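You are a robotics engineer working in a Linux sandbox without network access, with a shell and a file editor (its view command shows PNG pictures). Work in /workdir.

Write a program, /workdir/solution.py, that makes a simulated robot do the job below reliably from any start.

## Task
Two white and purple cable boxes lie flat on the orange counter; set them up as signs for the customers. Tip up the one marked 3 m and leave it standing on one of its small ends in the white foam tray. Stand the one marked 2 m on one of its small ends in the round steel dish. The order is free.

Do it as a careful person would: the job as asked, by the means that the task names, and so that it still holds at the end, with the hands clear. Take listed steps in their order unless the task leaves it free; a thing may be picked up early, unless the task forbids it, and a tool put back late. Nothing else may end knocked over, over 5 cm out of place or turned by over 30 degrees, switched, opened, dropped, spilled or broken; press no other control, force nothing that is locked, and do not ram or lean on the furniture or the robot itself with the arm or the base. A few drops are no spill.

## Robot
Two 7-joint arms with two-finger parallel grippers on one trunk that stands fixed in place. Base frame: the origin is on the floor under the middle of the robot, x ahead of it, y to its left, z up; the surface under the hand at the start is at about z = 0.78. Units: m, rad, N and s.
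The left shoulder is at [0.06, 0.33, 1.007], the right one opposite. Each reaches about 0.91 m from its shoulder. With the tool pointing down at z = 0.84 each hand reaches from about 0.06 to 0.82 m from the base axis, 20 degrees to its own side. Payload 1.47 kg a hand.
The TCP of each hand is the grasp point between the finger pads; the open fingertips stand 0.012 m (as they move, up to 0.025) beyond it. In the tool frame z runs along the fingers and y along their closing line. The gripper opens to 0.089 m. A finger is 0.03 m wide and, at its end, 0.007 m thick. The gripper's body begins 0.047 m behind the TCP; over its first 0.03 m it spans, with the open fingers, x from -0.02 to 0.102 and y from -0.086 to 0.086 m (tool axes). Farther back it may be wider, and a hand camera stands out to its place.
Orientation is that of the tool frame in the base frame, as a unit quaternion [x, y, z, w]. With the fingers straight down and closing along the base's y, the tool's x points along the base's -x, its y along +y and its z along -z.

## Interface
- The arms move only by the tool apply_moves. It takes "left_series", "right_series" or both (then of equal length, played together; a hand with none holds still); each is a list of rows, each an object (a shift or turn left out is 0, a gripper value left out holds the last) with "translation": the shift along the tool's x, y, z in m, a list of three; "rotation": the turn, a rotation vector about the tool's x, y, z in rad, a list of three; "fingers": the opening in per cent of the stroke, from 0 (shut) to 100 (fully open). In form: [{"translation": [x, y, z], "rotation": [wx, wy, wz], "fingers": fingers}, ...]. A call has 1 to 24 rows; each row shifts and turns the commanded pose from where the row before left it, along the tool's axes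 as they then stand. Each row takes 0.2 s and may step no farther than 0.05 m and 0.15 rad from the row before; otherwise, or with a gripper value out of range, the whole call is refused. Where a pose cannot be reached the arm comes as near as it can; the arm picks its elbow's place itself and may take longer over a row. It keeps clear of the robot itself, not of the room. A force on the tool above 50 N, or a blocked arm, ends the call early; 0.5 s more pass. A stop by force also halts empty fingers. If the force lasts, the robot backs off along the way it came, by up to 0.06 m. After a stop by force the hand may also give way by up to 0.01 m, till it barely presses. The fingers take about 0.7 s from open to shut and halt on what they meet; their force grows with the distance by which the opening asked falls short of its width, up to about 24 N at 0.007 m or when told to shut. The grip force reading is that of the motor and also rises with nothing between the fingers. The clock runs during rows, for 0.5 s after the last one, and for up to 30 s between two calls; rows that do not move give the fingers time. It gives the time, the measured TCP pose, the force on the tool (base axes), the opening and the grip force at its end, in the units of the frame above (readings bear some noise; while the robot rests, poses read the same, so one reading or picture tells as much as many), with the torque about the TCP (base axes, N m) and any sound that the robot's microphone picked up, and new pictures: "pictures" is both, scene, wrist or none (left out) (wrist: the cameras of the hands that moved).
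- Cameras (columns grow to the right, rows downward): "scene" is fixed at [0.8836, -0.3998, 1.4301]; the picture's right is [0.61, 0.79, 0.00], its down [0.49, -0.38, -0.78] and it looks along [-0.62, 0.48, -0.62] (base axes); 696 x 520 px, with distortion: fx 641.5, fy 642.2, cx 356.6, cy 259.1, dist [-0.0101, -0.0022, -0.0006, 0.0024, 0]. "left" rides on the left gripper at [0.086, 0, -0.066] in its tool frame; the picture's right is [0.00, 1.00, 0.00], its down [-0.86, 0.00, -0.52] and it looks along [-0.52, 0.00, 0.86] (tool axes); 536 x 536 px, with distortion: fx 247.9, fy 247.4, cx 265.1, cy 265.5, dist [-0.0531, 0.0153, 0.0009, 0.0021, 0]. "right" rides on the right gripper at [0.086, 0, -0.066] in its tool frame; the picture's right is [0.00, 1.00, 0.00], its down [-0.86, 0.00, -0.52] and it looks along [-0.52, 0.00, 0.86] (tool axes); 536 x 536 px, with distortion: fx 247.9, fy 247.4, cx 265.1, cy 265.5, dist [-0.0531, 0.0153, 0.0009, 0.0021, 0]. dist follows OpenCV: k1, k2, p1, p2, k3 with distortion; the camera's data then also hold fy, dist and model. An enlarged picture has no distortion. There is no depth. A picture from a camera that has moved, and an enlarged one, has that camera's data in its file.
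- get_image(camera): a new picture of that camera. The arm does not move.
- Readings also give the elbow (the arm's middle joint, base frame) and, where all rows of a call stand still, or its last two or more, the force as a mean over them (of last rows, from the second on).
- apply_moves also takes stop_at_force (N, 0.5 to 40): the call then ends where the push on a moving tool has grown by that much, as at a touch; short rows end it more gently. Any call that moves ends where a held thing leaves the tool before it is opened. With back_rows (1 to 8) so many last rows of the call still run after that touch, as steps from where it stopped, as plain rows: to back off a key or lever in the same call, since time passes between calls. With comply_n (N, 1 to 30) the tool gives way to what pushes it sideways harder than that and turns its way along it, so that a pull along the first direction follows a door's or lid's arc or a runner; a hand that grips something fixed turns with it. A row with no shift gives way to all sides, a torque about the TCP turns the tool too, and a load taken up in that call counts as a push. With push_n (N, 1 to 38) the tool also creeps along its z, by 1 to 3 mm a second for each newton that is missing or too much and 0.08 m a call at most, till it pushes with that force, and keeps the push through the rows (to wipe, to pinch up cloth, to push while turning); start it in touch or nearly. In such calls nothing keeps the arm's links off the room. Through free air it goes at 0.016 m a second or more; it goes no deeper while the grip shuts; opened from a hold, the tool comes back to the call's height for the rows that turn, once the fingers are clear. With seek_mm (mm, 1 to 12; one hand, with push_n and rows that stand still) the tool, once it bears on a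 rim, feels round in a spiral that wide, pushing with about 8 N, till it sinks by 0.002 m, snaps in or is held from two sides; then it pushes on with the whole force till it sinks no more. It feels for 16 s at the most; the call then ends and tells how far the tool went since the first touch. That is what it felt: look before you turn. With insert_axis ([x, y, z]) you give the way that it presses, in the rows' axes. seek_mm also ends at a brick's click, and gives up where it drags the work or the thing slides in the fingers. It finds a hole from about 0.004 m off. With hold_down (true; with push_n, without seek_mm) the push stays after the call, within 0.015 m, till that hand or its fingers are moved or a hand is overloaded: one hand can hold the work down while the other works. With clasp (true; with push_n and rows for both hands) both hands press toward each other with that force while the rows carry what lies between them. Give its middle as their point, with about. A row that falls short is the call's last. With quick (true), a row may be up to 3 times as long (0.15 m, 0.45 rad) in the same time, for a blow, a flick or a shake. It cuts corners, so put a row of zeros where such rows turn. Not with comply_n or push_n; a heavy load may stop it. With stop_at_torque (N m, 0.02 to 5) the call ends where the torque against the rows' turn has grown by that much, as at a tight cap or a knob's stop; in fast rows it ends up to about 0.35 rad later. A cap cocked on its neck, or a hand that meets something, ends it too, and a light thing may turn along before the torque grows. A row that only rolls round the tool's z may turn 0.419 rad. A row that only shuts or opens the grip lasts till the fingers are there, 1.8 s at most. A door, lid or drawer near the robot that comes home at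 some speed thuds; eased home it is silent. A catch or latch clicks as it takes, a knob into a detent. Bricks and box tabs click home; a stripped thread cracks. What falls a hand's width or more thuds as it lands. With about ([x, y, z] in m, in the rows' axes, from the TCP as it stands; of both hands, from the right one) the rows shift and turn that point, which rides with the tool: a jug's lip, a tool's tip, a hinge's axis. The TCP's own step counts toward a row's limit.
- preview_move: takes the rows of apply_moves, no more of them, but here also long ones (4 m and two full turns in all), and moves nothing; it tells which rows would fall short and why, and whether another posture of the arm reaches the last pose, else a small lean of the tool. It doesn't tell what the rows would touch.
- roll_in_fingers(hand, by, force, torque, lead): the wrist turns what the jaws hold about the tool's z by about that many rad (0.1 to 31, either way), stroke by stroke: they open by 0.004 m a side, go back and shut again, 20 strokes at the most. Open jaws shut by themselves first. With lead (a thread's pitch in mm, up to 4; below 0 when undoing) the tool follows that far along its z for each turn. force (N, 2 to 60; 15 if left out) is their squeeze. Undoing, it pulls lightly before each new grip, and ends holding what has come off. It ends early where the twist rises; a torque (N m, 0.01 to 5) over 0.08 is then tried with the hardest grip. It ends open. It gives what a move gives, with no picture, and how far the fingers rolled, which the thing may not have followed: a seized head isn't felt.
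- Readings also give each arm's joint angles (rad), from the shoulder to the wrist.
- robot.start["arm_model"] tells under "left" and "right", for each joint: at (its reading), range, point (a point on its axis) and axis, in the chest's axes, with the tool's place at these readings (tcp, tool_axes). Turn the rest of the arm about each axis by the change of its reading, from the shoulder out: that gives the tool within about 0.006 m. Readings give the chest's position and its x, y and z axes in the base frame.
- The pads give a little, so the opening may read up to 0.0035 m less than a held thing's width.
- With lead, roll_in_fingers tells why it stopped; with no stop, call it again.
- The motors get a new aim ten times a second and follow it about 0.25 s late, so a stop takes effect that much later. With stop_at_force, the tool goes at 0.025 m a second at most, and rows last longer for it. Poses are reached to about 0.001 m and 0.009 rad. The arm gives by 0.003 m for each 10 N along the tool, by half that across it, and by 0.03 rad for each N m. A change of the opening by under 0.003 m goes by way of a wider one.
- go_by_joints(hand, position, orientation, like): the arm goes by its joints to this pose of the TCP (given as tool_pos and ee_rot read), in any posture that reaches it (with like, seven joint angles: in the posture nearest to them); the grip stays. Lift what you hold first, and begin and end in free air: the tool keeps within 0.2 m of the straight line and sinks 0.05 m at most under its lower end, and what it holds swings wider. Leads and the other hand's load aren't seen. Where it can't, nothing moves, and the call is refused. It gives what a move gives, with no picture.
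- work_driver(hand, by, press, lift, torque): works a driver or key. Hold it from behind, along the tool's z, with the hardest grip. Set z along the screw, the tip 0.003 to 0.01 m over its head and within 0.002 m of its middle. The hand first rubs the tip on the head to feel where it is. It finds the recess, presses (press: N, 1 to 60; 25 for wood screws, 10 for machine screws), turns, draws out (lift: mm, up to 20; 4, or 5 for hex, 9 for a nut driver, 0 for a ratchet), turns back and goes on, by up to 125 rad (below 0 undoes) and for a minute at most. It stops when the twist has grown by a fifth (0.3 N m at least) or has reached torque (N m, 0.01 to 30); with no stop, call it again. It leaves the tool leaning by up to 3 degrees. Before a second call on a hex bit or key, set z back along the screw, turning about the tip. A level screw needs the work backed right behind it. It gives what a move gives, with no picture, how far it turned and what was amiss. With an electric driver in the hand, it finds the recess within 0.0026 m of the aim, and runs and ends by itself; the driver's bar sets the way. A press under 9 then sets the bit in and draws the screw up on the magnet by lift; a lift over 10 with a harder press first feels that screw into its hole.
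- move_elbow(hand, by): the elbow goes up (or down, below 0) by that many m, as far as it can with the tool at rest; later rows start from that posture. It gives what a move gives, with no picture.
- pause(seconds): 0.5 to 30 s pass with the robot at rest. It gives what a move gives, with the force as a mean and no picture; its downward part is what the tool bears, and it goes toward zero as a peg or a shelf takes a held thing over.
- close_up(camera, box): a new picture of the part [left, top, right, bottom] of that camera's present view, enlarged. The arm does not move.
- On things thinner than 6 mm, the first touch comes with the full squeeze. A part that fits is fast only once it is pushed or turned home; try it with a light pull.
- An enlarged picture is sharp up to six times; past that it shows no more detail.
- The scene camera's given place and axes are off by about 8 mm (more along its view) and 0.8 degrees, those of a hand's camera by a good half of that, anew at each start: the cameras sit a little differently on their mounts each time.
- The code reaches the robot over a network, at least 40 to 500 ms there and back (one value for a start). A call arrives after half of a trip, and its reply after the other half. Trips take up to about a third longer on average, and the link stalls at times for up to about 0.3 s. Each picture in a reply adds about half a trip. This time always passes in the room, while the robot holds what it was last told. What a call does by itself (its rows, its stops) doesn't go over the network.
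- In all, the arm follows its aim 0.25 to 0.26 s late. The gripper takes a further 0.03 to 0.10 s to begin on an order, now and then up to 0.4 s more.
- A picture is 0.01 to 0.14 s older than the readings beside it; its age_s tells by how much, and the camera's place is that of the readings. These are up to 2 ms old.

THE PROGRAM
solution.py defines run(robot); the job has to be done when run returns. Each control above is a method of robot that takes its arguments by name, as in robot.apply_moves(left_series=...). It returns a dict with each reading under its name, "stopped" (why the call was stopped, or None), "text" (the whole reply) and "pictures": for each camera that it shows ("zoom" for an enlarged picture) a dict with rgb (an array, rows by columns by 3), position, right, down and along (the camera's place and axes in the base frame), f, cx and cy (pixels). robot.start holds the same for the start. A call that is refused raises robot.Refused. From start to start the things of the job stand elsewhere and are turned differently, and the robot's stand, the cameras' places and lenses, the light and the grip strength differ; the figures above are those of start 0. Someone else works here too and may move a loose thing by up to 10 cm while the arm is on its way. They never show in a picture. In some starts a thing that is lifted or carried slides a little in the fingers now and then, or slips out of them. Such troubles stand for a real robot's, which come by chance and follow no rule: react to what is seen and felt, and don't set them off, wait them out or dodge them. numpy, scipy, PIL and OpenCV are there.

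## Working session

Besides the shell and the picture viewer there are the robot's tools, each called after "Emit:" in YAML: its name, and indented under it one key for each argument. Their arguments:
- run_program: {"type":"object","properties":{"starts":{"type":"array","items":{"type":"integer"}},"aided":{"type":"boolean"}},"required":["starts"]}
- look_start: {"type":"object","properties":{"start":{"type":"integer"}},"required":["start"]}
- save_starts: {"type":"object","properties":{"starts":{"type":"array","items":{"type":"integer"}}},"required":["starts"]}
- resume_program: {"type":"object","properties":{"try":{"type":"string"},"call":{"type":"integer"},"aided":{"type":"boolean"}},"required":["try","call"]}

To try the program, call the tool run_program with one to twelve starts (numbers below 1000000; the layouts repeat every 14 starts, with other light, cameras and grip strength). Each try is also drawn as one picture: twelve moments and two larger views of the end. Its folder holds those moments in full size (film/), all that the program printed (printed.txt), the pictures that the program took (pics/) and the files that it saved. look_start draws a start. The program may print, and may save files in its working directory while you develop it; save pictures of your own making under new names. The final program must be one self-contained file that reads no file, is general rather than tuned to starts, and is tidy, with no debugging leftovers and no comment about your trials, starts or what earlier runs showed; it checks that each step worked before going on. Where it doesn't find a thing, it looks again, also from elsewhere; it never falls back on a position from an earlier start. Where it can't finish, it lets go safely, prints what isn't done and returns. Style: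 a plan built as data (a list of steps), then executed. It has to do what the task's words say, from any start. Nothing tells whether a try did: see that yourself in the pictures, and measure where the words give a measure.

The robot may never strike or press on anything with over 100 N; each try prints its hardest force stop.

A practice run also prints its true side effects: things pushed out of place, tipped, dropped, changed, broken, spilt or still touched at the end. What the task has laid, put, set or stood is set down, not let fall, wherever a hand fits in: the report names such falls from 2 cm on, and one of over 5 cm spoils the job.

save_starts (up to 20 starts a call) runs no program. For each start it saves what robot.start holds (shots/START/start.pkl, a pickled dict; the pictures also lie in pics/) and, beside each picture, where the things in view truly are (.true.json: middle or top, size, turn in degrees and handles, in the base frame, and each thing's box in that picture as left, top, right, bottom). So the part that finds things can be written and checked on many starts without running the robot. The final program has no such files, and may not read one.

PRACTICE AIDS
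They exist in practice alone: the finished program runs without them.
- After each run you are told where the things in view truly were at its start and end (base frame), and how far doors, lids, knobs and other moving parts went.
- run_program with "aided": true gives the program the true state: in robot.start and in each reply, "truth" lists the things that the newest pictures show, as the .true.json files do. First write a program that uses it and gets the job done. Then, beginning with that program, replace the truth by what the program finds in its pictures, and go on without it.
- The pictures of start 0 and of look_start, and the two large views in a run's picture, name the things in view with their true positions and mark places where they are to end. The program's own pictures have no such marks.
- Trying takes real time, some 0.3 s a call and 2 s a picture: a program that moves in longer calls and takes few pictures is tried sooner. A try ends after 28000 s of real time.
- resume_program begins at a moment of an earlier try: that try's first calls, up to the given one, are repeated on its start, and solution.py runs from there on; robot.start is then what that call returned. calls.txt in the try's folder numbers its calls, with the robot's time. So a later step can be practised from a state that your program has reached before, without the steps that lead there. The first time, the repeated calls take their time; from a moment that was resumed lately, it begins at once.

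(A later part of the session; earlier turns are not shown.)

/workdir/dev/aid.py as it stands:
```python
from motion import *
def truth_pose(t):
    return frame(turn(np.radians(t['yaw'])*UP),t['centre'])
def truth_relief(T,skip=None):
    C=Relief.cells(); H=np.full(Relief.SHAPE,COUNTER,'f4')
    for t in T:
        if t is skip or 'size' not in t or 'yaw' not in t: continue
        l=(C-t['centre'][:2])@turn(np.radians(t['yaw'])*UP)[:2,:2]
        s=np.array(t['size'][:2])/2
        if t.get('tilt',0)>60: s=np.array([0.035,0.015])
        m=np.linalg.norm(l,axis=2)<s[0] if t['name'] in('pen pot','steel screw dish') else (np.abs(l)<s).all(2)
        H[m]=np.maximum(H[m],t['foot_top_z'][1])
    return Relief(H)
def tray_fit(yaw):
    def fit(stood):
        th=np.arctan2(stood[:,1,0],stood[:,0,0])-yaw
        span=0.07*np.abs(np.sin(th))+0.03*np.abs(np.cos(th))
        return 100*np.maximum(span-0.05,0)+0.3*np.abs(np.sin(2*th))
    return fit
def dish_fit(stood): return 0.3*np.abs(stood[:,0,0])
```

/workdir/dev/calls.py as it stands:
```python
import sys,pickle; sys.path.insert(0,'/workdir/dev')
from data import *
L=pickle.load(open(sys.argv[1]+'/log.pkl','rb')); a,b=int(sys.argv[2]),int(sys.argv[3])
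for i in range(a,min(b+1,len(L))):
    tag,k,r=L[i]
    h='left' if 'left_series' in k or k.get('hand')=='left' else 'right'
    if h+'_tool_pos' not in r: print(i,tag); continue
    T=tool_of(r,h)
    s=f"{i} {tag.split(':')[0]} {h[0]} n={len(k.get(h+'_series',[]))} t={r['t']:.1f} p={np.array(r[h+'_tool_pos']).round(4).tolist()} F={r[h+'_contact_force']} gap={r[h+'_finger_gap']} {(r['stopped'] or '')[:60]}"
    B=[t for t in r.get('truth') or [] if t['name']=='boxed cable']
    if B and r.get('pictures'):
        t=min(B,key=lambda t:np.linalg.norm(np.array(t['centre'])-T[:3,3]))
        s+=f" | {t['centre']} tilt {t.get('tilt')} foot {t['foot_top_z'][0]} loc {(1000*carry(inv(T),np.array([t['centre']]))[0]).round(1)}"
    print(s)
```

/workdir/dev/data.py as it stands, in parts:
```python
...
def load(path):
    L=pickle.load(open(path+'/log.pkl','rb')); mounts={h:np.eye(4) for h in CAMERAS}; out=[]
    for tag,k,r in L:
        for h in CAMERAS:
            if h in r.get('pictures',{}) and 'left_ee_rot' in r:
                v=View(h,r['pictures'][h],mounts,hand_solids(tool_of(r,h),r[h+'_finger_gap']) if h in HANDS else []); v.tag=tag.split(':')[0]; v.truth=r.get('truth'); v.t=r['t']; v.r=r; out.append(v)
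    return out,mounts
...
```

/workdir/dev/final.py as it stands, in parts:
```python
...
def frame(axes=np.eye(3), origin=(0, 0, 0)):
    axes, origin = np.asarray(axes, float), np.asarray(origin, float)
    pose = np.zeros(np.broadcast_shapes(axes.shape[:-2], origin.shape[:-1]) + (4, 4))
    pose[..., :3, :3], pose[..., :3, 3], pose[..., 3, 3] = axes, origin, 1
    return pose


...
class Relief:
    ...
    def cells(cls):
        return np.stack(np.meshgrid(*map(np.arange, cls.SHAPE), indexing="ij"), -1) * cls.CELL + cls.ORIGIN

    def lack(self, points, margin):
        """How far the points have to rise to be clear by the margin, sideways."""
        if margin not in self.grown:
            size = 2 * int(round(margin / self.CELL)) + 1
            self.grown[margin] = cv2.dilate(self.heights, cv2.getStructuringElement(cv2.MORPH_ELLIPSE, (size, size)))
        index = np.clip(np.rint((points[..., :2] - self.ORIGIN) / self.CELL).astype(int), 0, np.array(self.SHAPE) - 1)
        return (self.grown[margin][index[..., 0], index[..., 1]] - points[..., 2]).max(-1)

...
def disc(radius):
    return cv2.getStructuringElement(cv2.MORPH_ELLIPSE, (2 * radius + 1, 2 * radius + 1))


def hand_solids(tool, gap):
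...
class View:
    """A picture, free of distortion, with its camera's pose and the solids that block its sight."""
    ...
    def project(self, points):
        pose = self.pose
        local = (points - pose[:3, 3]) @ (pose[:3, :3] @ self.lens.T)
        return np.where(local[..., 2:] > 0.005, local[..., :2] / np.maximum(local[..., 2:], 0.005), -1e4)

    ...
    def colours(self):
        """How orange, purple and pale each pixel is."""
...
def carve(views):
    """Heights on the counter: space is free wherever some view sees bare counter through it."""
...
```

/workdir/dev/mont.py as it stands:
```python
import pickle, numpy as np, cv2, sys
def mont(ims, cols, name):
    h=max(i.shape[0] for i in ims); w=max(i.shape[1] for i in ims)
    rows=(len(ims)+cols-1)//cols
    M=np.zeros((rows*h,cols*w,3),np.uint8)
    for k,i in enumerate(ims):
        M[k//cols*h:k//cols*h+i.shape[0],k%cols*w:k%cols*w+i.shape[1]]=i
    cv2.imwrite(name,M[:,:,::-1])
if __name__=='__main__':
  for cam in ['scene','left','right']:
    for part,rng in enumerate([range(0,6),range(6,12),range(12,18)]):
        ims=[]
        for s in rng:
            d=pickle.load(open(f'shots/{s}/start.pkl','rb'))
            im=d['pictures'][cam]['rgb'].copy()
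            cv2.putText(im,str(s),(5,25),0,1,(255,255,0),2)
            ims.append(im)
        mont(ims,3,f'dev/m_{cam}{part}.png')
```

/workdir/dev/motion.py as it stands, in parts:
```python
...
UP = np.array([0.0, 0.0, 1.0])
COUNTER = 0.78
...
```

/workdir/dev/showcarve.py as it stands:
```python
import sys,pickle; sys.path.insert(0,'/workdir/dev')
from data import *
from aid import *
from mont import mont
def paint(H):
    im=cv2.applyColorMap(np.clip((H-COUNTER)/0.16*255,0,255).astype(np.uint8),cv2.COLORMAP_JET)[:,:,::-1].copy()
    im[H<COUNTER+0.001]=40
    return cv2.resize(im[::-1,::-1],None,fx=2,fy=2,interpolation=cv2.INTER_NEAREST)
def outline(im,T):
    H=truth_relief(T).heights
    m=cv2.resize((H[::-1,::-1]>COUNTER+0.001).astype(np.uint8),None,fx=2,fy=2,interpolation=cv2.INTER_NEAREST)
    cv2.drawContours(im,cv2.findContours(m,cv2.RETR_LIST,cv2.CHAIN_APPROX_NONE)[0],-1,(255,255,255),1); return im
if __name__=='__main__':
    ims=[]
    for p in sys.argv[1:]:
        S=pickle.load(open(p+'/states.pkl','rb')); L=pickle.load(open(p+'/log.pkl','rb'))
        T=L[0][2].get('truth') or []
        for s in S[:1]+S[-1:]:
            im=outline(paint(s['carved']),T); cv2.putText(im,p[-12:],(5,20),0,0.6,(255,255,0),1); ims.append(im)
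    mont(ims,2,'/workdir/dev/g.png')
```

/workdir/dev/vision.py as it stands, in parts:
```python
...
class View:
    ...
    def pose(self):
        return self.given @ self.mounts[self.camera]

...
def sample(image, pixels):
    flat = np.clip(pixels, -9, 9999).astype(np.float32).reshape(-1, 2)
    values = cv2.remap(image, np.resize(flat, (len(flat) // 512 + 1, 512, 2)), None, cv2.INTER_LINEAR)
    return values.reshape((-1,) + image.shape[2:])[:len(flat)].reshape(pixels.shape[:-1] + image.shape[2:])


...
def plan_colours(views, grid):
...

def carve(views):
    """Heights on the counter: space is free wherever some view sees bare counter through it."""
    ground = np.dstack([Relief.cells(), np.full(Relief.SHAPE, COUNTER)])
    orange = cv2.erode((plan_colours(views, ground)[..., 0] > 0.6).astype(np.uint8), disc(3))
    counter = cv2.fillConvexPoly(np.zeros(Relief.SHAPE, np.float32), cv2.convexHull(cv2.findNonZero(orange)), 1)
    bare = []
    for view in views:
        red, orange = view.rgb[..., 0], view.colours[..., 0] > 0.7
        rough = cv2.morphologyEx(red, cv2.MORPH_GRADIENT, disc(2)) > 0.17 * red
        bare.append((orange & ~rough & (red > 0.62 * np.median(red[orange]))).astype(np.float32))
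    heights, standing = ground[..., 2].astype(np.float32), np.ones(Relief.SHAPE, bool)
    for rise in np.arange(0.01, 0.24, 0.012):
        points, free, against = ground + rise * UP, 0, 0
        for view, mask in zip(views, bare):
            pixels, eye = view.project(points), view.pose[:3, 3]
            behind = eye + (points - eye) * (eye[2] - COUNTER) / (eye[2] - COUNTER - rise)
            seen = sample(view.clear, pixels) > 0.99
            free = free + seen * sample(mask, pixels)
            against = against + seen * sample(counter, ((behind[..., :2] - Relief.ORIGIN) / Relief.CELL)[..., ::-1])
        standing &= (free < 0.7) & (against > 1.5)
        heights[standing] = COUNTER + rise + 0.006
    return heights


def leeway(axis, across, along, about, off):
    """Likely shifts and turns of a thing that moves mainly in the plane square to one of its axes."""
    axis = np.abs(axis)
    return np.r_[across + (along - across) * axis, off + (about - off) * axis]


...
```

```bash
cd /workdir; python3 dev/calls.py runs/009_start2 26 35; python3 dev/calls.py runs/009_start2 66 76;  python3 - <<'EOF'
import sys,pickle; sys.path.insert(0,'/workdir/dev')
from mont import mont
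L=pickle.load(open('/workdir/runs/009_start2/log.pkl','rb'))
mont([L[i][2]['pictures']['right']['rgb'] for i in (27,29,31,33,35,71)],3,'/workdir/dev/g.png')
EOF
python3 - <<'EOF'
import sys,pickle; sys.path.insert(0,'/workdir/dev')
L=pickle.load(open('/workdir/runs/009_start2/log.pkl','rb'))
print(L[72][2]['text'][:1500])
EOF
```

```text
26 take_hold r n=1 t=68.3 p=[0.4121, -0.2484, 0.8047] F=[0.2, -0.1, -0.5] gap=0.0699 
27 take_hold r n=1 t=69.3 p=[0.4122, -0.2484, 0.8047] F=[-0.4, -0.6, -0.5] gap=0.0699  | [0.441, -0.238, 0.795] tilt 0 foot 0.78 loc [20.1  0.  25. ]
28 tip_up r n=2 t=70.8 p=[0.4121, -0.2488, 0.8474] F=[-0.5, -0.5, -0.1] gap=0.0699 
29 tip_up r n=1 t=71.9 p=[0.4125, -0.2487, 0.8475] F=[0.6, -0.5, -1.3] gap=0.0699  | [0.442, -0.238, 0.838] tilt 0 foot 0.823 loc [20.8  0.  25.3]
30 tip_up r n=14 t=76.5 p=[0.5599, -0.0677, 0.9252] F=[0.4, 0.9, -0.8] gap=0.0699 
31 tip_up r n=1 t=77.5 p=[0.5593, -0.0675, 0.925] F=[-0.6, 0.0, -0.2] gap=0.0699  | [0.562, -0.084, 0.869] tilt 70 foot 0.798 loc [-5.8  0.6 58.2]
32 tip_up r n=15 t=82.2 p=[0.6687, 0.1357, 0.9724] F=[0.7, -0.4, -1.1] gap=0.0699 
33 tip_up r n=1 t=83.2 p=[0.6687, 0.1356, 0.9721] F=[-0.1, 0.0, -0.4] gap=0.0699  | [0.717, 0.13, 0.941] tilt 109 foot 0.87 loc [-1.7 -0.4 57.7]
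34 set_down r n=3 t=85.7 p=[0.6426, 0.1339, 0.9342] F=[0.5, 0.2, 0.5] gap=0.0699 
35 set_down r n=1 t=86.7 p=[0.6426, 0.1339, 0.9339] F=[-0.1, -0.1, -1.0] gap=0.0699  | [0.676, 0.131, 0.889] tilt 88 foot 0.818 loc [ 0.8  0.  56. ]
66 take_hold r n=1 t=161.0 p=[0.4575, -0.0664, 0.805] F=[0.5, 0.6, -0.7] gap=0.07 
67 take_hold r n=1 t=162.0 p=[0.4575, -0.0664, 0.805] F=[0.3, -0.5, 0.0] gap=0.07  | [0.469, -0.035, 0.795] tilt 0 foot 0.78 loc [18.2 -0.4 29.8]
68 tip_up r n=1 t=163.4 p=[0.4556, -0.0664, 0.833] F=[0.1, -0.9, 0.3] gap=0.07 
69 tip_up r n=1 t=164.4 p=[0.456, -0.0663, 0.8329] F=[0.5, -0.3, 0.1] gap=0.07  | [0.468, -0.035, 0.823] tilt 0 foot 0.808 loc [18.4  0.2 29.7]
70 tip_up r n=14 t=168.9 p=[0.4702, 0.1042, 0.8964] F=[0.3, -0.1, -1.1] gap=0.07 
71 tip_up r n=1 t=169.8 p=[0.4701, 0.1042, 0.8965] F=[0.6, -0.9, -0.2] gap=0.07  | [0.459, 0.117, 0.866] tilt 45 foot 0.805 loc [18.6  0.4 29.5]
72 tip_up r n=14 t=172.8 p=[0.4587, 0.1745, 0.9318] F=[-0.1, -0.1, -0.5] gap=0.0001 stopped in row 7 (right hand): the held thing left the tool;
73 clear_hands r n=1 t=174.1 p=[0.4583, 0.1744, 0.9327] F=[0.0, 0.5, -0.3] gap=0.008 
74 clear_hands r n=1 t=175.6 p=[0.4583, 0.1743, 0.9327] F=[-0.5, -0.4, -0.3] gap=0.089 
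75 clear_hands r n=14 t=179.3 p=[0.458, 0.1717, 1.1003] F=[0.5, 0.5, 0.6] gap=0.089 
76 clear_hands r n=0 t=183.0 p=[0.2004, -0.6599, 1.1498] F=[-0.5, -0.6, -0.6] gap=0.089 
t: 172.8
left_tool_pos: [0.2, 0.66, 1.1502]
left_ee_rot: [0.707, -0.707, -0.001, -0.001]
left_contact_force: [0.3, 0.8, 1.6]
left_ft_torque: [-0.06, 0.03, -0.01]
left_finger_gap: 0.0886
left_grip_force: 0.1
left_joint angles: [-0.019, -0.599, -0.754, 1.854, -0.403, 1.733, -2.32]
left_elbow: [-0.0723, 0.3623, 1.2718]
right_tool_pos: [0.4587, 0.1745, 0.9318]
right_ee_rot: [0.192, 0.965, -0.037, 0.173]
right_contact_force: [-0.1, -0.1, -0.5]
right_ft_torque: [-0.02, -0.05, 0.0]
right_finger_gap: 0.0001
right_grip_force: 21.8
right_joint angles: [0.394, 0.819, 1.002, 1.328, -1.031, 1.442, -1.299]
right_elbow: [0.2565, -0.1969, 1.1874]
right joints allow a turn about the tool's z of: [4.538, -1.745]
chest position: [0.0001, 0.0003, 1.0069]
chest axes: [[1.0, 0.0001, 0.0], [-0.0001, 1.0, -0.0002], [0.0, 0.0002, 1.0]]
stopped in row 7 (right hand): the held thing left the tool; the commanded pose is now the measured one
```

View /workdir/dev/g.png

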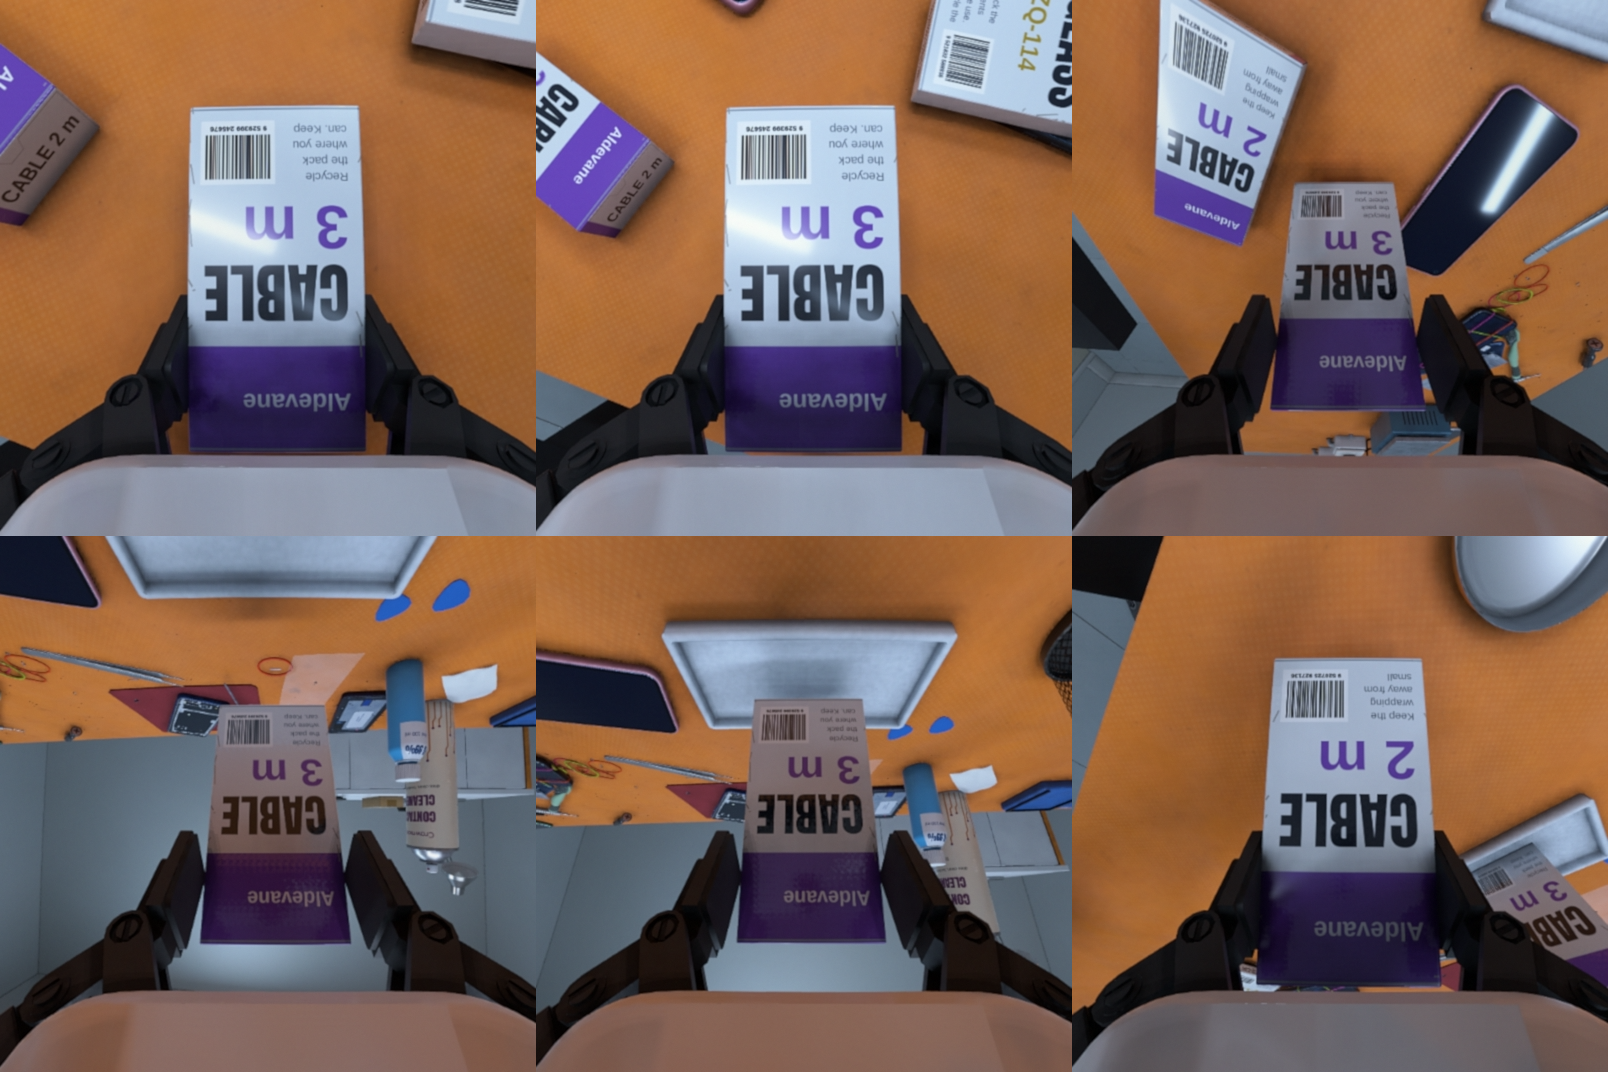

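Emit:
run_program:
  starts: [7,8,9,10,11,12,13]
  aided: true

```text
start 7: the program ran to its end; ended at 204 s after 92 calls; force stops 0; side effects: none; picture: runs/010_start7/film.png
truly, at the start (base frame, m): boxed cable middle [0.393, -0.278, 0.795], turned -124.0 degrees; foam screen tray middle [0.61, 0.05, 0.787], turned 84.0 degrees; boxed cable middle [0.479, -0.089, 0.795], turned -156.0 degrees; steel screw dish middle [0.363, 0.173, 0.792], turned 53.0 degrees; phone middle [0.615, -0.165, 0.784], turned 162.0 degrees; boxed screen guard middle [0.582, -0.445, 0.795], turned -173.0 degrees; phone middle [0.575, -0.45, 0.784], turned 176.0 degrees; pen pot middle [0.6, 0.23, 0.829], turned 90.0 degrees; stretched pink rubber band middle [0.69, -0.38, 0.787]; rubber-banded phone middle [0.706, -0.386, 0.787], turned -21.0 degrees; stretched green rubber band middle [0.702, -0.398, 0.788]; stretched green rubber band middle [0.722, -0.346, 0.787]; pink rubber band middle [0.727, -0.287, 0.781]; stretched pink rubber band middle [0.682, -0.45, 0.789]; green rubber band middle [0.734, -0.276, 0.784]; orange rubber band middle [0.737, -0.245, 0.781]
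truly, at the end (base frame, m): boxed cable middle [0.61, 0.051, 0.854], turned -96.0 degrees; foam screen tray middle [0.61, 0.051, 0.787], turned 84.0 degrees; boxed cable middle [0.363, 0.172, 0.859], turned 55.0 degrees; steel screw dish middle [0.362, 0.173, 0.792], turned 53.0 degrees; new phone screen middle [0.39, 0.5, 0.781], turned 90.0 degrees
truly, parts that move: UV lamp start button slides from 0 (shut) to 2 (open) mm: -0 at the start, -0 to -0 on the way, -0 at the end; tweezers spring leg turns from 0 (shut) to 3 (open) degrees: -0 at the start, -0 to -0 on the way, -0 at the end; glue remover rod turns from 0 (shut) to 360 (open) degrees: 0 at the start, 0 to 0 on the way, 0 at the end
Both boxes stand in their places.

start 8: the program ran to its end; ended at 234 s after 97 calls; force stops 0; side effects: none; picture: runs/010_start8/film.png
truly, at the start (base frame, m): boxed cable middle [0.471, -0.376, 0.795], turned -55.0 degrees; foam screen tray middle [0.66, 0.05, 0.787], turned 84.0 degrees; boxed cable middle [0.442, 0.033, 0.795], turned -68.0 degrees; steel screw dish middle [0.367, 0.169, 0.792], turned 153.0 degrees; pen pot middle [0.65, 0.23, 0.829], turned 90.0 degrees; phone middle [0.665, -0.165, 0.784], turned 162.0 degrees; new phone screen middle [0.44, 0.5, 0.781], turned 90.0 degrees; opening pick middle [0.748, 0.16, 0.78], turned 110.0 degrees; boxed screen guard middle [0.632, -0.445, 0.795], turned -173.0 degrees; opening pick middle [0.757, 0.119, 0.78], turned -120.0 degrees; phone middle [0.625, -0.45, 0.784], turned 176.0 degrees; alcohol bottle cap middle [0.84, 0.164, 0.898], turned -110.0 degrees; orange rubber band middle [0.787, -0.245, 0.781]; pink rubber band middle [0.777, -0.287, 0.781]
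truly, at the end (base frame, m): boxed cable middle [0.659, 0.05, 0.854], turned -96.0 degrees; foam screen tray middle [0.66, 0.051, 0.787], turned 84.0 degrees; boxed cable middle [0.367, 0.169, 0.859], turned 1.0 degrees; steel screw dish middle [0.367, 0.17, 0.792], turned 154.0 degrees
truly, parts that move: UV lamp start button slides from 0 (shut) to 2 (open) mm: -0 at the start, -0 to -0 on the way, -0 at the end; tweezers spring leg turns from 0 (shut) to 3 (open) degrees: -0 at the start, -0 to -0 on the way, -0 at the end; glue remover rod turns from 0 (shut) to 360 (open) degrees: 0 at the start, 0 to 0 on the way, 0 at the end
Both boxes stand in their places.

start 9: the program ran to its end; ended at 217 s after 92 calls; force stops 0; side effects: none; picture: runs/010_start9/film.png
truly, at the start (base frame, m): boxed cable middle [0.423, 0.031, 0.795], turned -148.0 degrees; foam screen tray middle [0.66, 0.15, 0.787], turned 84.0 degrees; boxed cable middle [0.498, -0.177, 0.795], turned 31.0 degrees; steel screw dish middle [0.358, 0.338, 0.792], turned 80.0 degrees; pen pot middle [0.65, 0.33, 0.829], turned 90.0 degrees; phone middle [0.665, -0.065, 0.784], turned 162.0 degrees; opening pick middle [0.748, 0.26, 0.78], turned 110.0 degrees; opening pick middle [0.757, 0.219, 0.78], turned -120.0 degrees
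truly, at the end (base frame, m): boxed cable middle [0.664, 0.151, 0.854], turned -96.0 degrees; foam screen tray middle [0.66, 0.15, 0.787], turned 84.0 degrees; boxed cable middle [0.36, 0.339, 0.859], turned 2.0 degrees; steel screw dish middle [0.36, 0.339, 0.792], turned 79.0 degrees; new phone screen middle [0.44, 0.6, 0.781], turned 90.0 degrees
truly, parts that move: tweezers spring leg turns from 0 (shut) to 3 (open) degrees: -0 at the start, -0 to -0 on the way, -0 at the end; glue remover rod turns from 0 (shut) to 360 (open) degrees: 0 at the start, 0 to 0 on the way, 0 at the end; UV lamp start button slides from 0 (shut) to 2 (open) mm: -0 at the start, -0 to -0 on the way, -0 at the end
Both boxes stand in their places.

start 10: the program ran to its end; ended at 232 s after 93 calls; force stops 0; side effects: none; picture: runs/010_start10/film.png
truly, at the start (base frame, m): boxed cable middle [0.511, -0.159, 0.795], turned 130.0 degrees; foam screen tray middle [0.695, 0.104, 0.787], turned 8.0 degrees; boxed cable middle [0.469, 0.018, 0.795], turned -123.0 degrees; steel screw dish middle [0.388, 0.267, 0.792], turned 6.0 degrees; phone middle [0.665, -0.065, 0.784], turned 162.0 degrees; pen pot middle [0.65, 0.33, 0.829], turned 90.0 degrees; boxed screen guard middle [0.632, -0.345, 0.795], turned -173.0 degrees; phone middle [0.625, -0.35, 0.784], turned 176.0 degrees; stretched pink rubber band middle [0.74, -0.28, 0.787]; pink rubber band middle [0.777, -0.187, 0.781]; rubber-banded phone middle [0.756, -0.286, 0.787], turned -21.0 degrees; stretched green rubber band middle [0.752, -0.298, 0.788]; stretched green rubber band middle [0.772, -0.246, 0.787]; yellow rubber band middle [0.78, -0.203, 0.784]; green rubber band middle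 [0.784, -0.176, 0.784]; orange rubber band middle [0.787, -0.145, 0.781]
truly, at the end (base frame, m): boxed cable middle [0.696, 0.104, 0.854], turned -7.0 degrees; foam screen tray middle [0.695, 0.104, 0.787], turned 8.0 degrees; boxed cable middle [0.387, 0.269, 0.859], turned -43.0 degrees; steel screw dish middle [0.387, 0.269, 0.792], turned 7.0 degrees; new phone screen middle [0.44, 0.6, 0.781], turned 90.0 degrees
truly, parts that move: tweezers spring leg turns from 0 (shut) to 3 (open) degrees: -0 at the start, -0 to -0 on the way, -0 at the end; glue remover rod turns from 0 (shut) to 360 (open) degrees: 0 at the start, 0 to 0 on the way, 0 at the end; contact cleaner spray button slides from 0 (shut) to 2 (open) mm: -0 at the start, -0 to -0 on the way, -0 at the end
Both boxes stand in their places.

start 11: the program ran to its end; ended at 263 s after 115 calls; force stops 0; side effects: none; picture: runs/010_start11/film.png
truly, at the start (base frame, m): boxed cable middle [0.403, -0.281, 0.795], turned -8.0 degrees; foam screen tray middle [0.61, 0.1, 0.787], turned 84.0 degrees; boxed cable middle [0.406, -0.025, 0.795], turned 41.0 degrees; steel screw dish middle [0.383, 0.296, 0.792], turned 106.0 degrees; phone middle [0.615, -0.115, 0.784], turned 162.0 degrees; boxed screen guard middle [0.582, -0.395, 0.795], turned -173.0 degrees; phone middle [0.575, -0.4, 0.784], turned 176.0 degrees; pen pot middle [0.6, 0.28, 0.829], turned 90.0 degrees; orange rubber band middle [0.737, -0.195, 0.781]; pink rubber band middle [0.727, -0.237, 0.781]; green rubber band middle [0.734, -0.226, 0.784]; steel tweezers middle [0.753, -0.107, 0.781], turned 61.0 degrees; yellow rubber band middle [0.73, -0.253, 0.784]; stretched pink rubber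 band middle [0.69, -0.33, 0.787]; tweezers spring leg middle [0.755, -0.103, 0.785], turned to -0.0 degrees (shut 0.0, open 3.0); stretched green rubber band middle [0.722, -0.296, 0.787]
truly, at the end (base frame, m): boxed cable middle [0.612, 0.1, 0.854], turned -96.0 degrees; foam screen tray middle [0.61, 0.1, 0.787], turned 84.0 degrees; boxed cable middle [0.384, 0.295, 0.861], turned 15.0 degrees; steel screw dish middle [0.384, 0.296, 0.792], turned 106.0 degrees; new phone screen middle [0.39, 0.55, 0.781], turned 90.0 degrees
truly, parts that move: tweezers spring leg turns from 0 (shut) to 3 (open) degrees: -0 at the start, -0 to -0 on the way, -0 at the end; UV lamp start button slides from 0 (shut) to 2 (open) mm: -0 at the start, -0 to -0 on the way, -0 at the end; contact cleaner spray button slides from 0 (shut) to 2 (open) mm: -0 at the start, -0 to -0 on the way, -0 at the end; glue remover rod turns from 0 (shut) to 360 (open) degrees: 0 at the start, 0 to 0 on the way, 0 at the end
!! take_hold 3 Setback('the box is no longer where it was')
Both boxes stand in their places.

start 12: the program ran to its end; ended at 205 s after 90 calls; force stops 0; side effects: none; picture: runs/010_start12/film.png
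truly, at the start (base frame, m): boxed cable middle [0.377, -0.176, 0.795], turned 65.0 degrees; foam screen tray middle [0.667, 0.129, 0.787], turned 87.0 degrees; boxed cable middle [0.4, 0.0, 0.795], turned 90.0 degrees; steel screw dish middle [0.418, 0.115, 0.792], turned -172.0 degrees; pen pot middle [0.65, 0.28, 0.829], turned 90.0 degrees; opening pick middle [0.748, 0.21, 0.78], turned 110.0 degrees; opening pick middle [0.757, 0.169, 0.78], turned -120.0 degrees; phone middle [0.665, -0.115, 0.784], turned 162.0 degrees; alcohol bottle cap middle [0.84, 0.214, 0.898], turned -110.0 degrees
truly, at the end (base frame, m): boxed cable middle [0.668, 0.13, 0.854], turned -93.0 degrees; foam screen tray middle [0.667, 0.129, 0.787], turned 87.0 degrees; boxed cable middle [0.42, 0.116, 0.86], turned 141.0 degrees; steel screw dish middle [0.419, 0.115, 0.792], turned -172.0 degrees
truly, parts that move: tweezers spring leg turns from 0 (shut) to 3 (open) degrees: -0 at the start, -0 to -0 on the way, -0 at the end; glue remover rod turns from 0 (shut) to 360 (open) degrees: 0 at the start, 0 to 0 on the way, 0 at the end
Both boxes stand in their places.

start 13: the program ran to its end; ended at 199 s after 96 calls; force stops 0; side effects: none; picture: runs/010_start13/film.png
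truly, at the start (base frame, m): boxed cable middle [0.395, -0.265, 0.795], turned 44.0 degrees; foam screen tray middle [0.629, 0.068, 0.787], turned 6.0 degrees; boxed cable middle [0.401, 0.075, 0.795], turned 12.0 degrees; steel screw dish middle [0.452, 0.232, 0.792], turned 47.0 degrees; phone middle [0.615, -0.115, 0.784], turned 162.0 degrees; boxed screen guard middle [0.582, -0.395, 0.795], turned -173.0 degrees; phone middle [0.575, -0.4, 0.784], turned 176.0 degrees; pen pot middle [0.6, 0.28, 0.829], turned 90.0 degrees; yellow rubber band middle [0.72, -0.251, 0.786]; stretched pink rubber band middle [0.69, -0.33, 0.787]; pink rubber band middle [0.727, -0.237, 0.781]; green rubber band middle [0.734, -0.226, 0.784]; yellow rubber band middle [0.73, -0.253, 0.784]; orange rubber band middle [0.737, -0.195, 0.781]; stretched green rubber band middle [0.722, -0.296, 0.787]; rubber-banded phone middle [0.706, -0.336, 0.787], turned -21.0 degrees
truly, at the end (base frame, m): boxed cable middle [0.631, 0.063, 0.854], turned -174.0 degrees; foam screen tray middle [0.628, 0.068, 0.787], turned 6.0 degrees; boxed cable middle [0.452, 0.232, 0.86], turned 3.0 degrees; steel screw dish middle [0.452, 0.232, 0.792], turned 48.0 degrees; new phone screen middle [0.39, 0.55, 0.781], turned 90.0 degrees
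truly, parts that move: UV lamp start button slides from 0 (shut) to 2 (open) mm: -0 at the start, -0 to -0 on the way, -0 at the end; glue remover rod turns from 0 (shut) to 360 (open) degrees: 0 at the start, 0 to 0 on the way, 0 at the end; tweezers spring leg turns from 0 (shut) to 3 (open) degrees: -0 at the start, -0 to -0 on the way, -0 at the end
Both boxes stand in their places.
```

```bash
cd /workdir; cat > dev/data2.py <<'EOF'
import pickle,glob,time
from control import *
np.set_printoptions(precision=3,suppress=True,linewidth=170)
def tool_of(r,h): return frame(Rotation.from_quat(r[h+'_ee_rot']).as_matrix(),r[h+'_tool_pos'])
def runs(pat): return sorted(sum((glob.glob('/workdir/runs/'+p+'_start*') for p in pat.split()),[]),key=lambda p:(int(p.split('start')[1]),p))
BASE=runs('008 009 010')
def log(p): return pickle.load(open(p+'/log.pkl','rb'))
def states(p): return pickle.load(open(p+'/states.pkl','rb'))
def view_at(L,i,mounts):
    r=L[i][2]; h=next(iter(r['pictures']))
    return View(h,r['pictures'][h],mounts,hand_solids(tool_of(r,h),r[h+'_finger_gap']) if h in HANDS else [])
def survey(L,S):
    idx=[i for i in range(S['at']) if L[i][2].get('pictures') and L[i][0].startswith('survey')][-7:]
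    V=[view_at(L,i,S['mounts']) for i in idx]
    T={}
    for i in idx:
        for t in L[i][2].get('truth') or []:
            if 'centre' in t: T[(t['name'],tuple(np.round(t['centre'],2)))]=t
    return V,list(T.values())
EOF
cat > dev/t13.py <<'EOF'
from data2 import *
from showcarve import paint,outline
from mont import mont
ims=[]
for p in BASE:
    L=log(p); S=states(p)[0]; V,T=survey(L,S)
    H=carve(V)
    im=outline(paint(H),T)[:330,100:400]; im=im.copy(); cv2.putText(im,p.split('start')[1],(5,320),0,0.6,(255,255,0),1); ims.append(im)
    pot=[t for t in T if t['name']=='pen pot'][0]
    m=np.linalg.norm(Relief.cells()-pot['centre'][:2],axis=2)<pot['size'][0]/2
    R=Relief(H); pts=np.dstack([Relief.cells(),np.full(Relief.SHAPE,pot['foot_top_z'][1])])[m]
    print(p[-8:],'pot cells under height: raw %.2f'%(H[m]<pot['foot_top_z'][1]-0.005).mean(),'worst lack with 4mm/20mm margin',[round(float(-R.lack(pts[:,None],g).min()),3) for g in (0.004,0.02)])
print(pot)
mont(ims,5,'/workdir/dev/g.png')
EOF
cd dev; python3 t13.py
```

```text
8_start0 pot cells under height: raw 0.54 worst lack with 4mm/20mm margin [0.058, -0.002]
9_start1 pot cells under height: raw 0.85 worst lack with 4mm/20mm margin [0.07, 0.046]
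9_start2 pot cells under height: raw 0.77 worst lack with 4mm/20mm margin [0.07, 0.046]
9_start3 pot cells under height: raw 0.70 worst lack with 4mm/20mm margin [0.07, 0.034]
9_start4 pot cells under height: raw 0.92 worst lack with 4mm/20mm margin [0.07, 0.058]
9_start5 pot cells under height: raw 0.71 worst lack with 4mm/20mm margin [0.07, 0.034]
9_start6 pot cells under height: raw 0.45 worst lack with 4mm/20mm margin [0.058, -0.014]
0_start7 pot cells under height: raw 0.90 worst lack with 4mm/20mm margin [0.07, 0.046]
0_start8 pot cells under height: raw 0.87 worst lack with 4mm/20mm margin [0.07, 0.046]
0_start9 pot cells under height: raw 0.34 worst lack with 4mm/20mm margin [0.058, -0.026]
_start10 pot cells under height: raw 0.87 worst lack with 4mm/20mm margin [0.07, 0.058]
_start11 pot cells under height: raw 0.33 worst lack with 4mm/20mm margin [0.058, -0.014]
_start12 pot cells under height: raw 0.87 worst lack with 4mm/20mm margin [0.07, 0.058]
_start13 pot cells under height: raw 0.82 worst lack with 4mm/20mm margin [0.07, 0.046]
{'name': 'pen pot', 'centre': [0.6, 0.28, 0.829], 'size': [0.08, 0.08, 0.098], 'yaw': 90.0, 'tilt': 0, 'foot_top_z': [0.78, 0.878]}
```

View /workdir/dev/g.png

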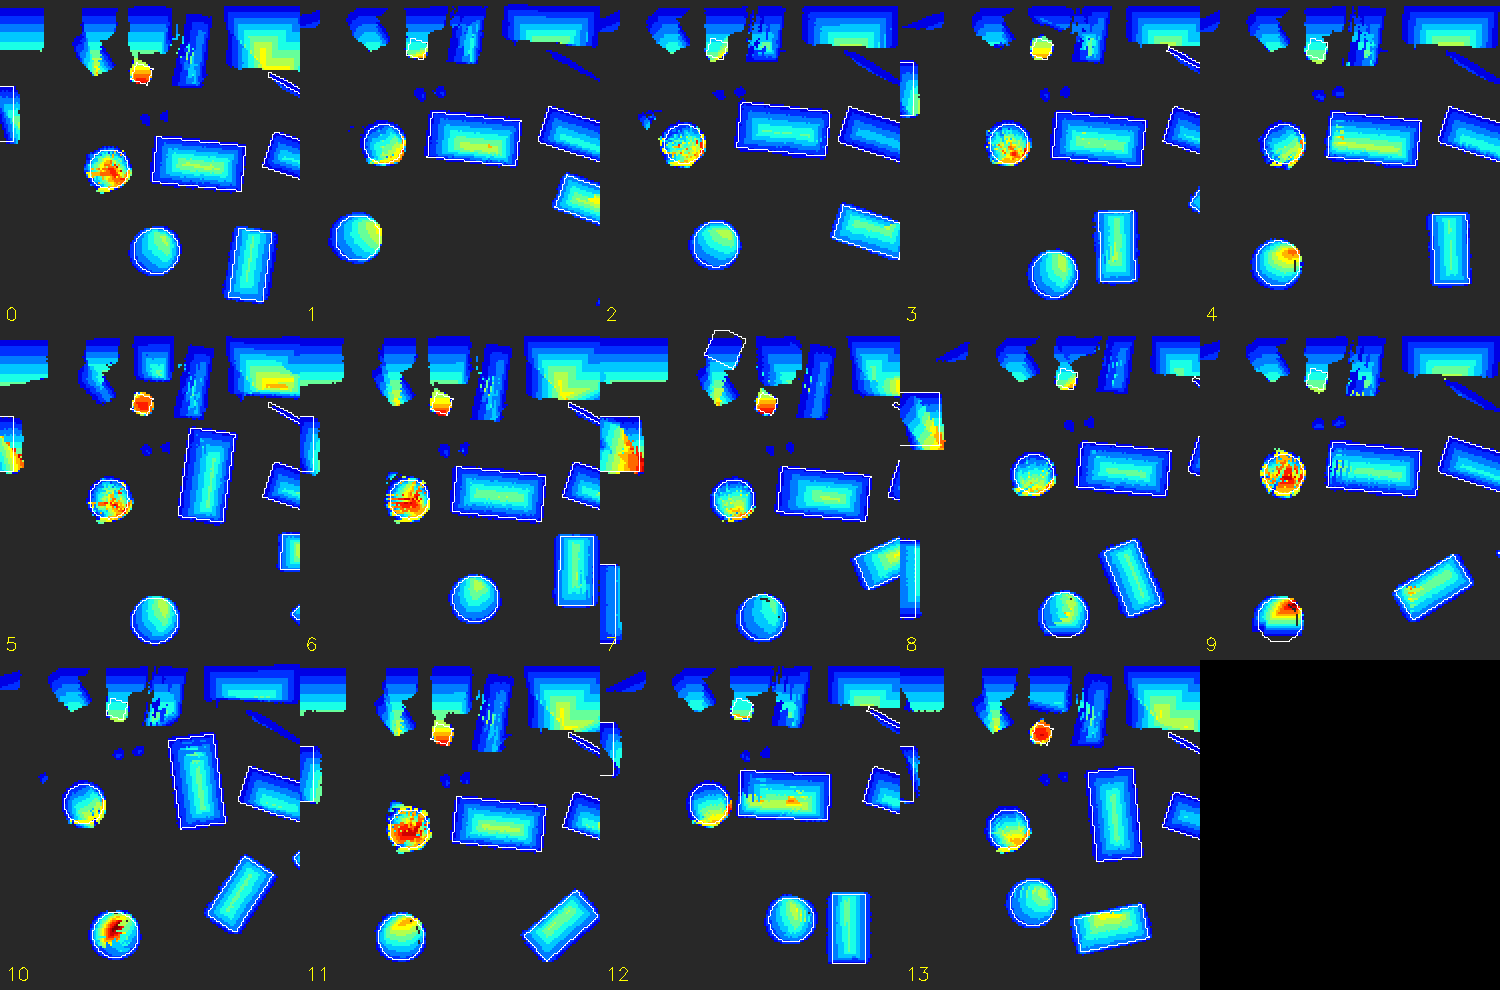

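```bash
cd /workdir/dev; cat > t14.py <<'EOF'
from data2 import *
from mont import mont
ims=[]
for p in [BASE[i] for i in (4,10,12)]:
    L=log(p); S=states(p)[0]; V,T=survey(L,S)
    pot=[t for t in T if t['name']=='pen pot'][0]
    row=[];row2=[]
    for v in V:
        c=v.project(np.array(pot['centre']))
        red, orange = v.rgb[..., 0], v.colours[..., 0] > 0.7
        rough = cv2.morphologyEx(red, cv2.MORPH_GRADIENT, disc(2)) > 0.17 * red
        bare=(orange & ~rough & (red > 0.62 * np.median(red[orange])))
        crop=lambda im: cv2.resize(cv2.getRectSubPix(im,(110,110),tuple(np.clip(c,0,690).tolist())),None,fx=2,fy=2,interpolation=cv2.INTER_NEAREST)
        row.append(crop(v.rgb)); row2.append(crop(np.where(bare[...,None],v.rgb,0).astype(np.uint8)))
    ims+=row+row2
mont(ims,7,'/workdir/dev/g.png')
EOF
python3 t14.py
```

```text
(no output)
```

View /workdir/dev/g.png

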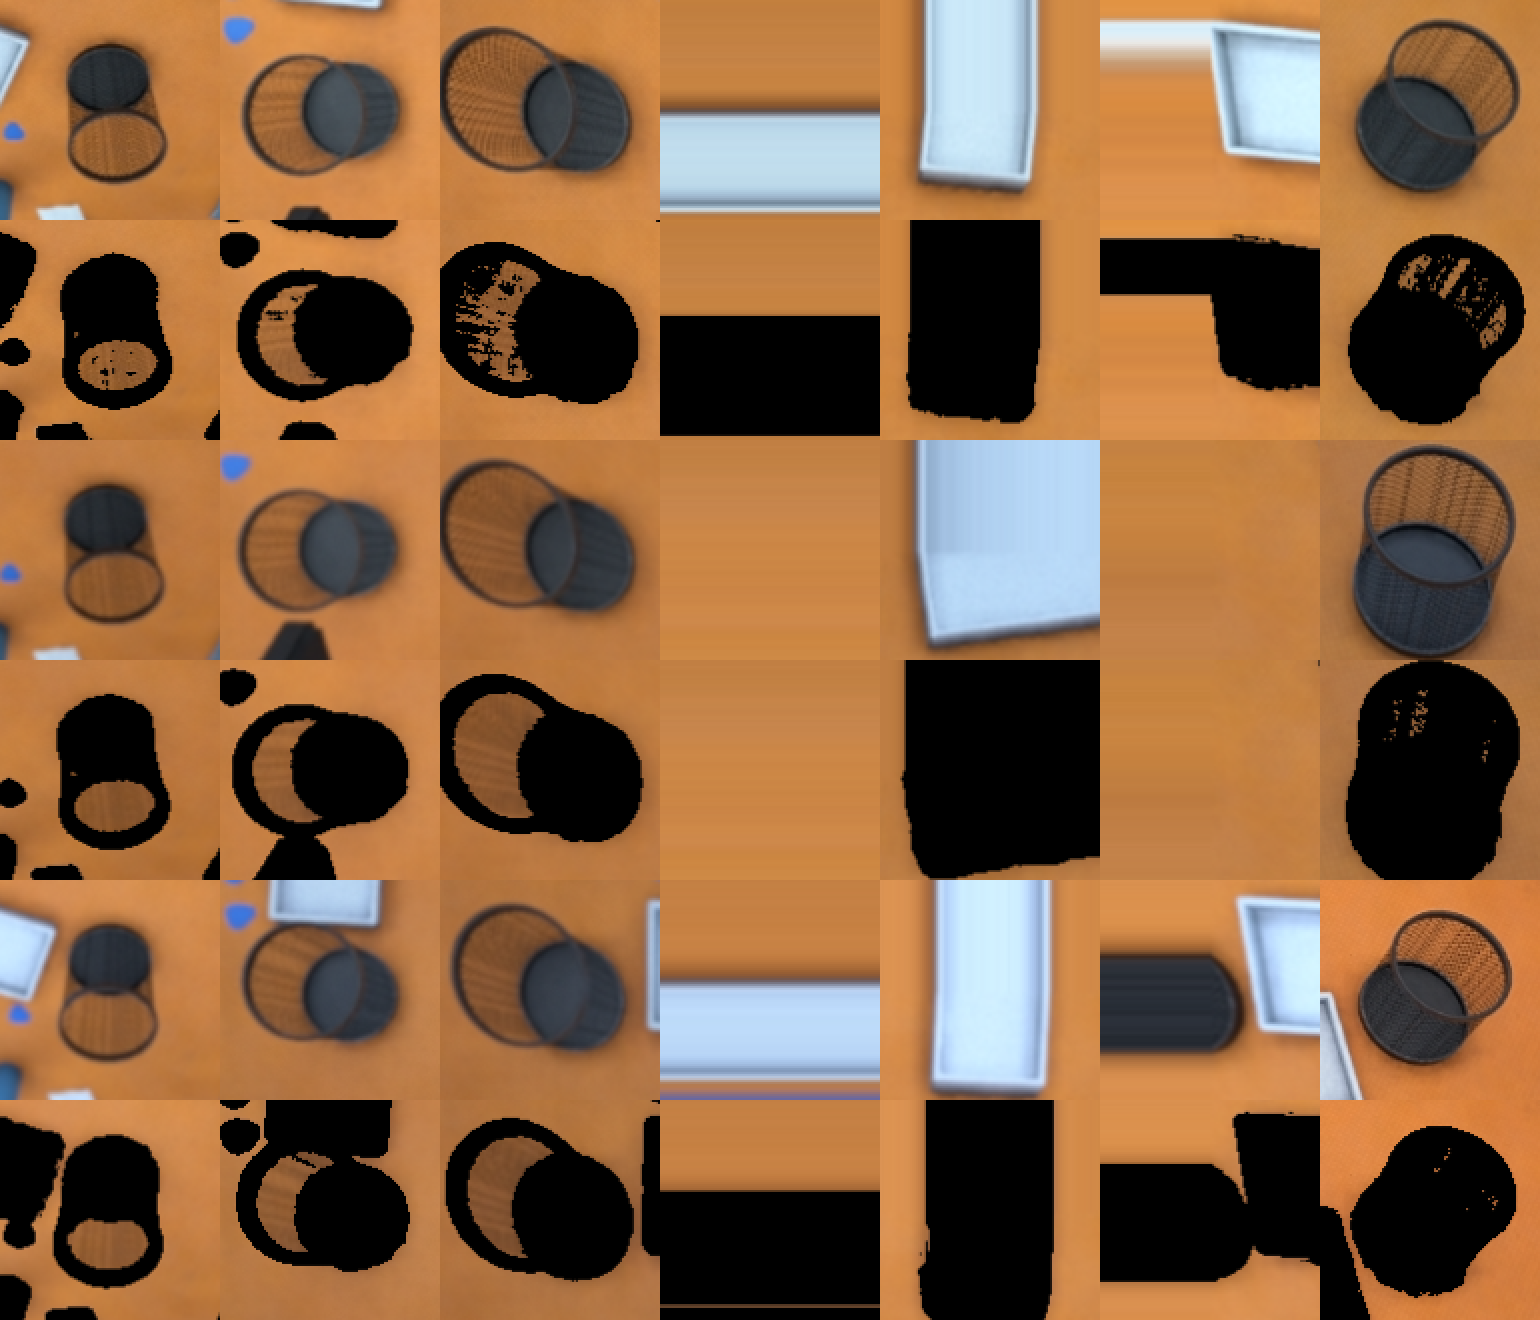

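```bash
cd /workdir/dev; python3 - <<'EOF'
s=open('vision.py').read()
old=s[s.index('def carve(views):'):s.index('def leeway(')]
new='''def bare_counter(view):
    """Where a view shows bare counter. Small islands don't count: they may be seen through a mesh."""
    red, orange = view.rgb[..., 0], view.colours[..., 0] > 0.7
    rough = cv2.morphologyEx(red, cv2.MORPH_GRADIENT, disc(2)) > 0.17 * red
    plain = orange & ~rough & (red > 0.62 * np.median(red[orange]))
    labels = cv2.connectedComponents(plain.astype(np.uint8), connectivity=4)[1]
    return (plain & (np.bincount(labels.ravel()) > 3000)[labels]).astype(np.float32)


def carve(views):
    """Heights on the counter: space is free wherever some view sees bare counter through it."""
    ground = np.dstack([Relief.cells(), np.full(Relief.SHAPE, COUNTER)])
    orange = cv2.erode((plan_colours(views, ground)[..., 0] > 0.6).astype(np.uint8), disc(3))
    counter = cv2.fillConvexPoly(np.zeros(Relief.SHAPE, np.float32), cv2.convexHull(cv2.findNonZero(orange)), 1)
    bare = [bare_counter(view) for view in views]
    heights, standing = ground[..., 2].astype(np.float32), np.ones(Relief.SHAPE, bool)
    for rise in np.arange(0.01, 0.24, 0.012):
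        points, free, against = ground + rise * UP, 0, 0
        for view, mask in zip(views, bare):
            pixels, eye = view.project(points), view.pose[:3, 3]
            behind = eye + (points - eye) * (eye[2] - COUNTER) / (eye[2] - COUNTER - rise)
            seen = sample(view.clear, pixels) > 0.99
            free = free + seen * sample(mask, pixels)
            against = against + seen * sample(counter, ((behind[..., :2] - Relief.ORIGIN) / Relief.CELL)[..., ::-1])
        standing &= (free < 0.7) & (against > 1.5)
        heights[standing] = COUNTER + rise + 0.006
    return heights


'''
open('vision.py','w').write(s.replace(old,new))
EOF
sed -i 's/\[:330,100:400\]/[:330,60:650]/; s/mont(ims,5/mont(ims,3/' t13.py; python3 t13.py
```

```text
8_start0 pot cells under height: raw 0.00 worst lack with 4mm/20mm margin [-0.014, -0.026]
9_start1 pot cells under height: raw 0.00 worst lack with 4mm/20mm margin [-0.014, -0.026]
9_start2 pot cells under height: raw 0.00 worst lack with 4mm/20mm margin [-0.014, -0.026]
9_start3 pot cells under height: raw 0.00 worst lack with 4mm/20mm margin [-0.014, -0.026]
9_start4 pot cells under height: raw 0.00 worst lack with 4mm/20mm margin [-0.014, -0.026]
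9_start5 pot cells under height: raw 0.00 worst lack with 4mm/20mm margin [-0.002, -0.026]
9_start6 pot cells under height: raw 0.00 worst lack with 4mm/20mm margin [-0.014, -0.026]
0_start7 pot cells under height: raw 0.00 worst lack with 4mm/20mm margin [-0.002, -0.014]
0_start8 pot cells under height: raw 0.00 worst lack with 4mm/20mm margin [-0.014, -0.026]
0_start9 pot cells under height: raw 0.00 worst lack with 4mm/20mm margin [-0.014, -0.026]
_start10 pot cells under height: raw 0.00 worst lack with 4mm/20mm margin [-0.014, -0.026]
_start11 pot cells under height: raw 0.00 worst lack with 4mm/20mm margin [-0.014, -0.026]
_start12 pot cells under height: raw 0.00 worst lack with 4mm/20mm margin [-0.014, -0.026]
_start13 pot cells under height: raw 0.00 worst lack with 4mm/20mm margin [-0.014, -0.026]
{'name': 'pen pot', 'centre': [0.6, 0.28, 0.829], 'size': [0.08, 0.08, 0.098], 'yaw': 90.0, 'tilt': 0, 'foot_top_z': [0.78, 0.878]}
```

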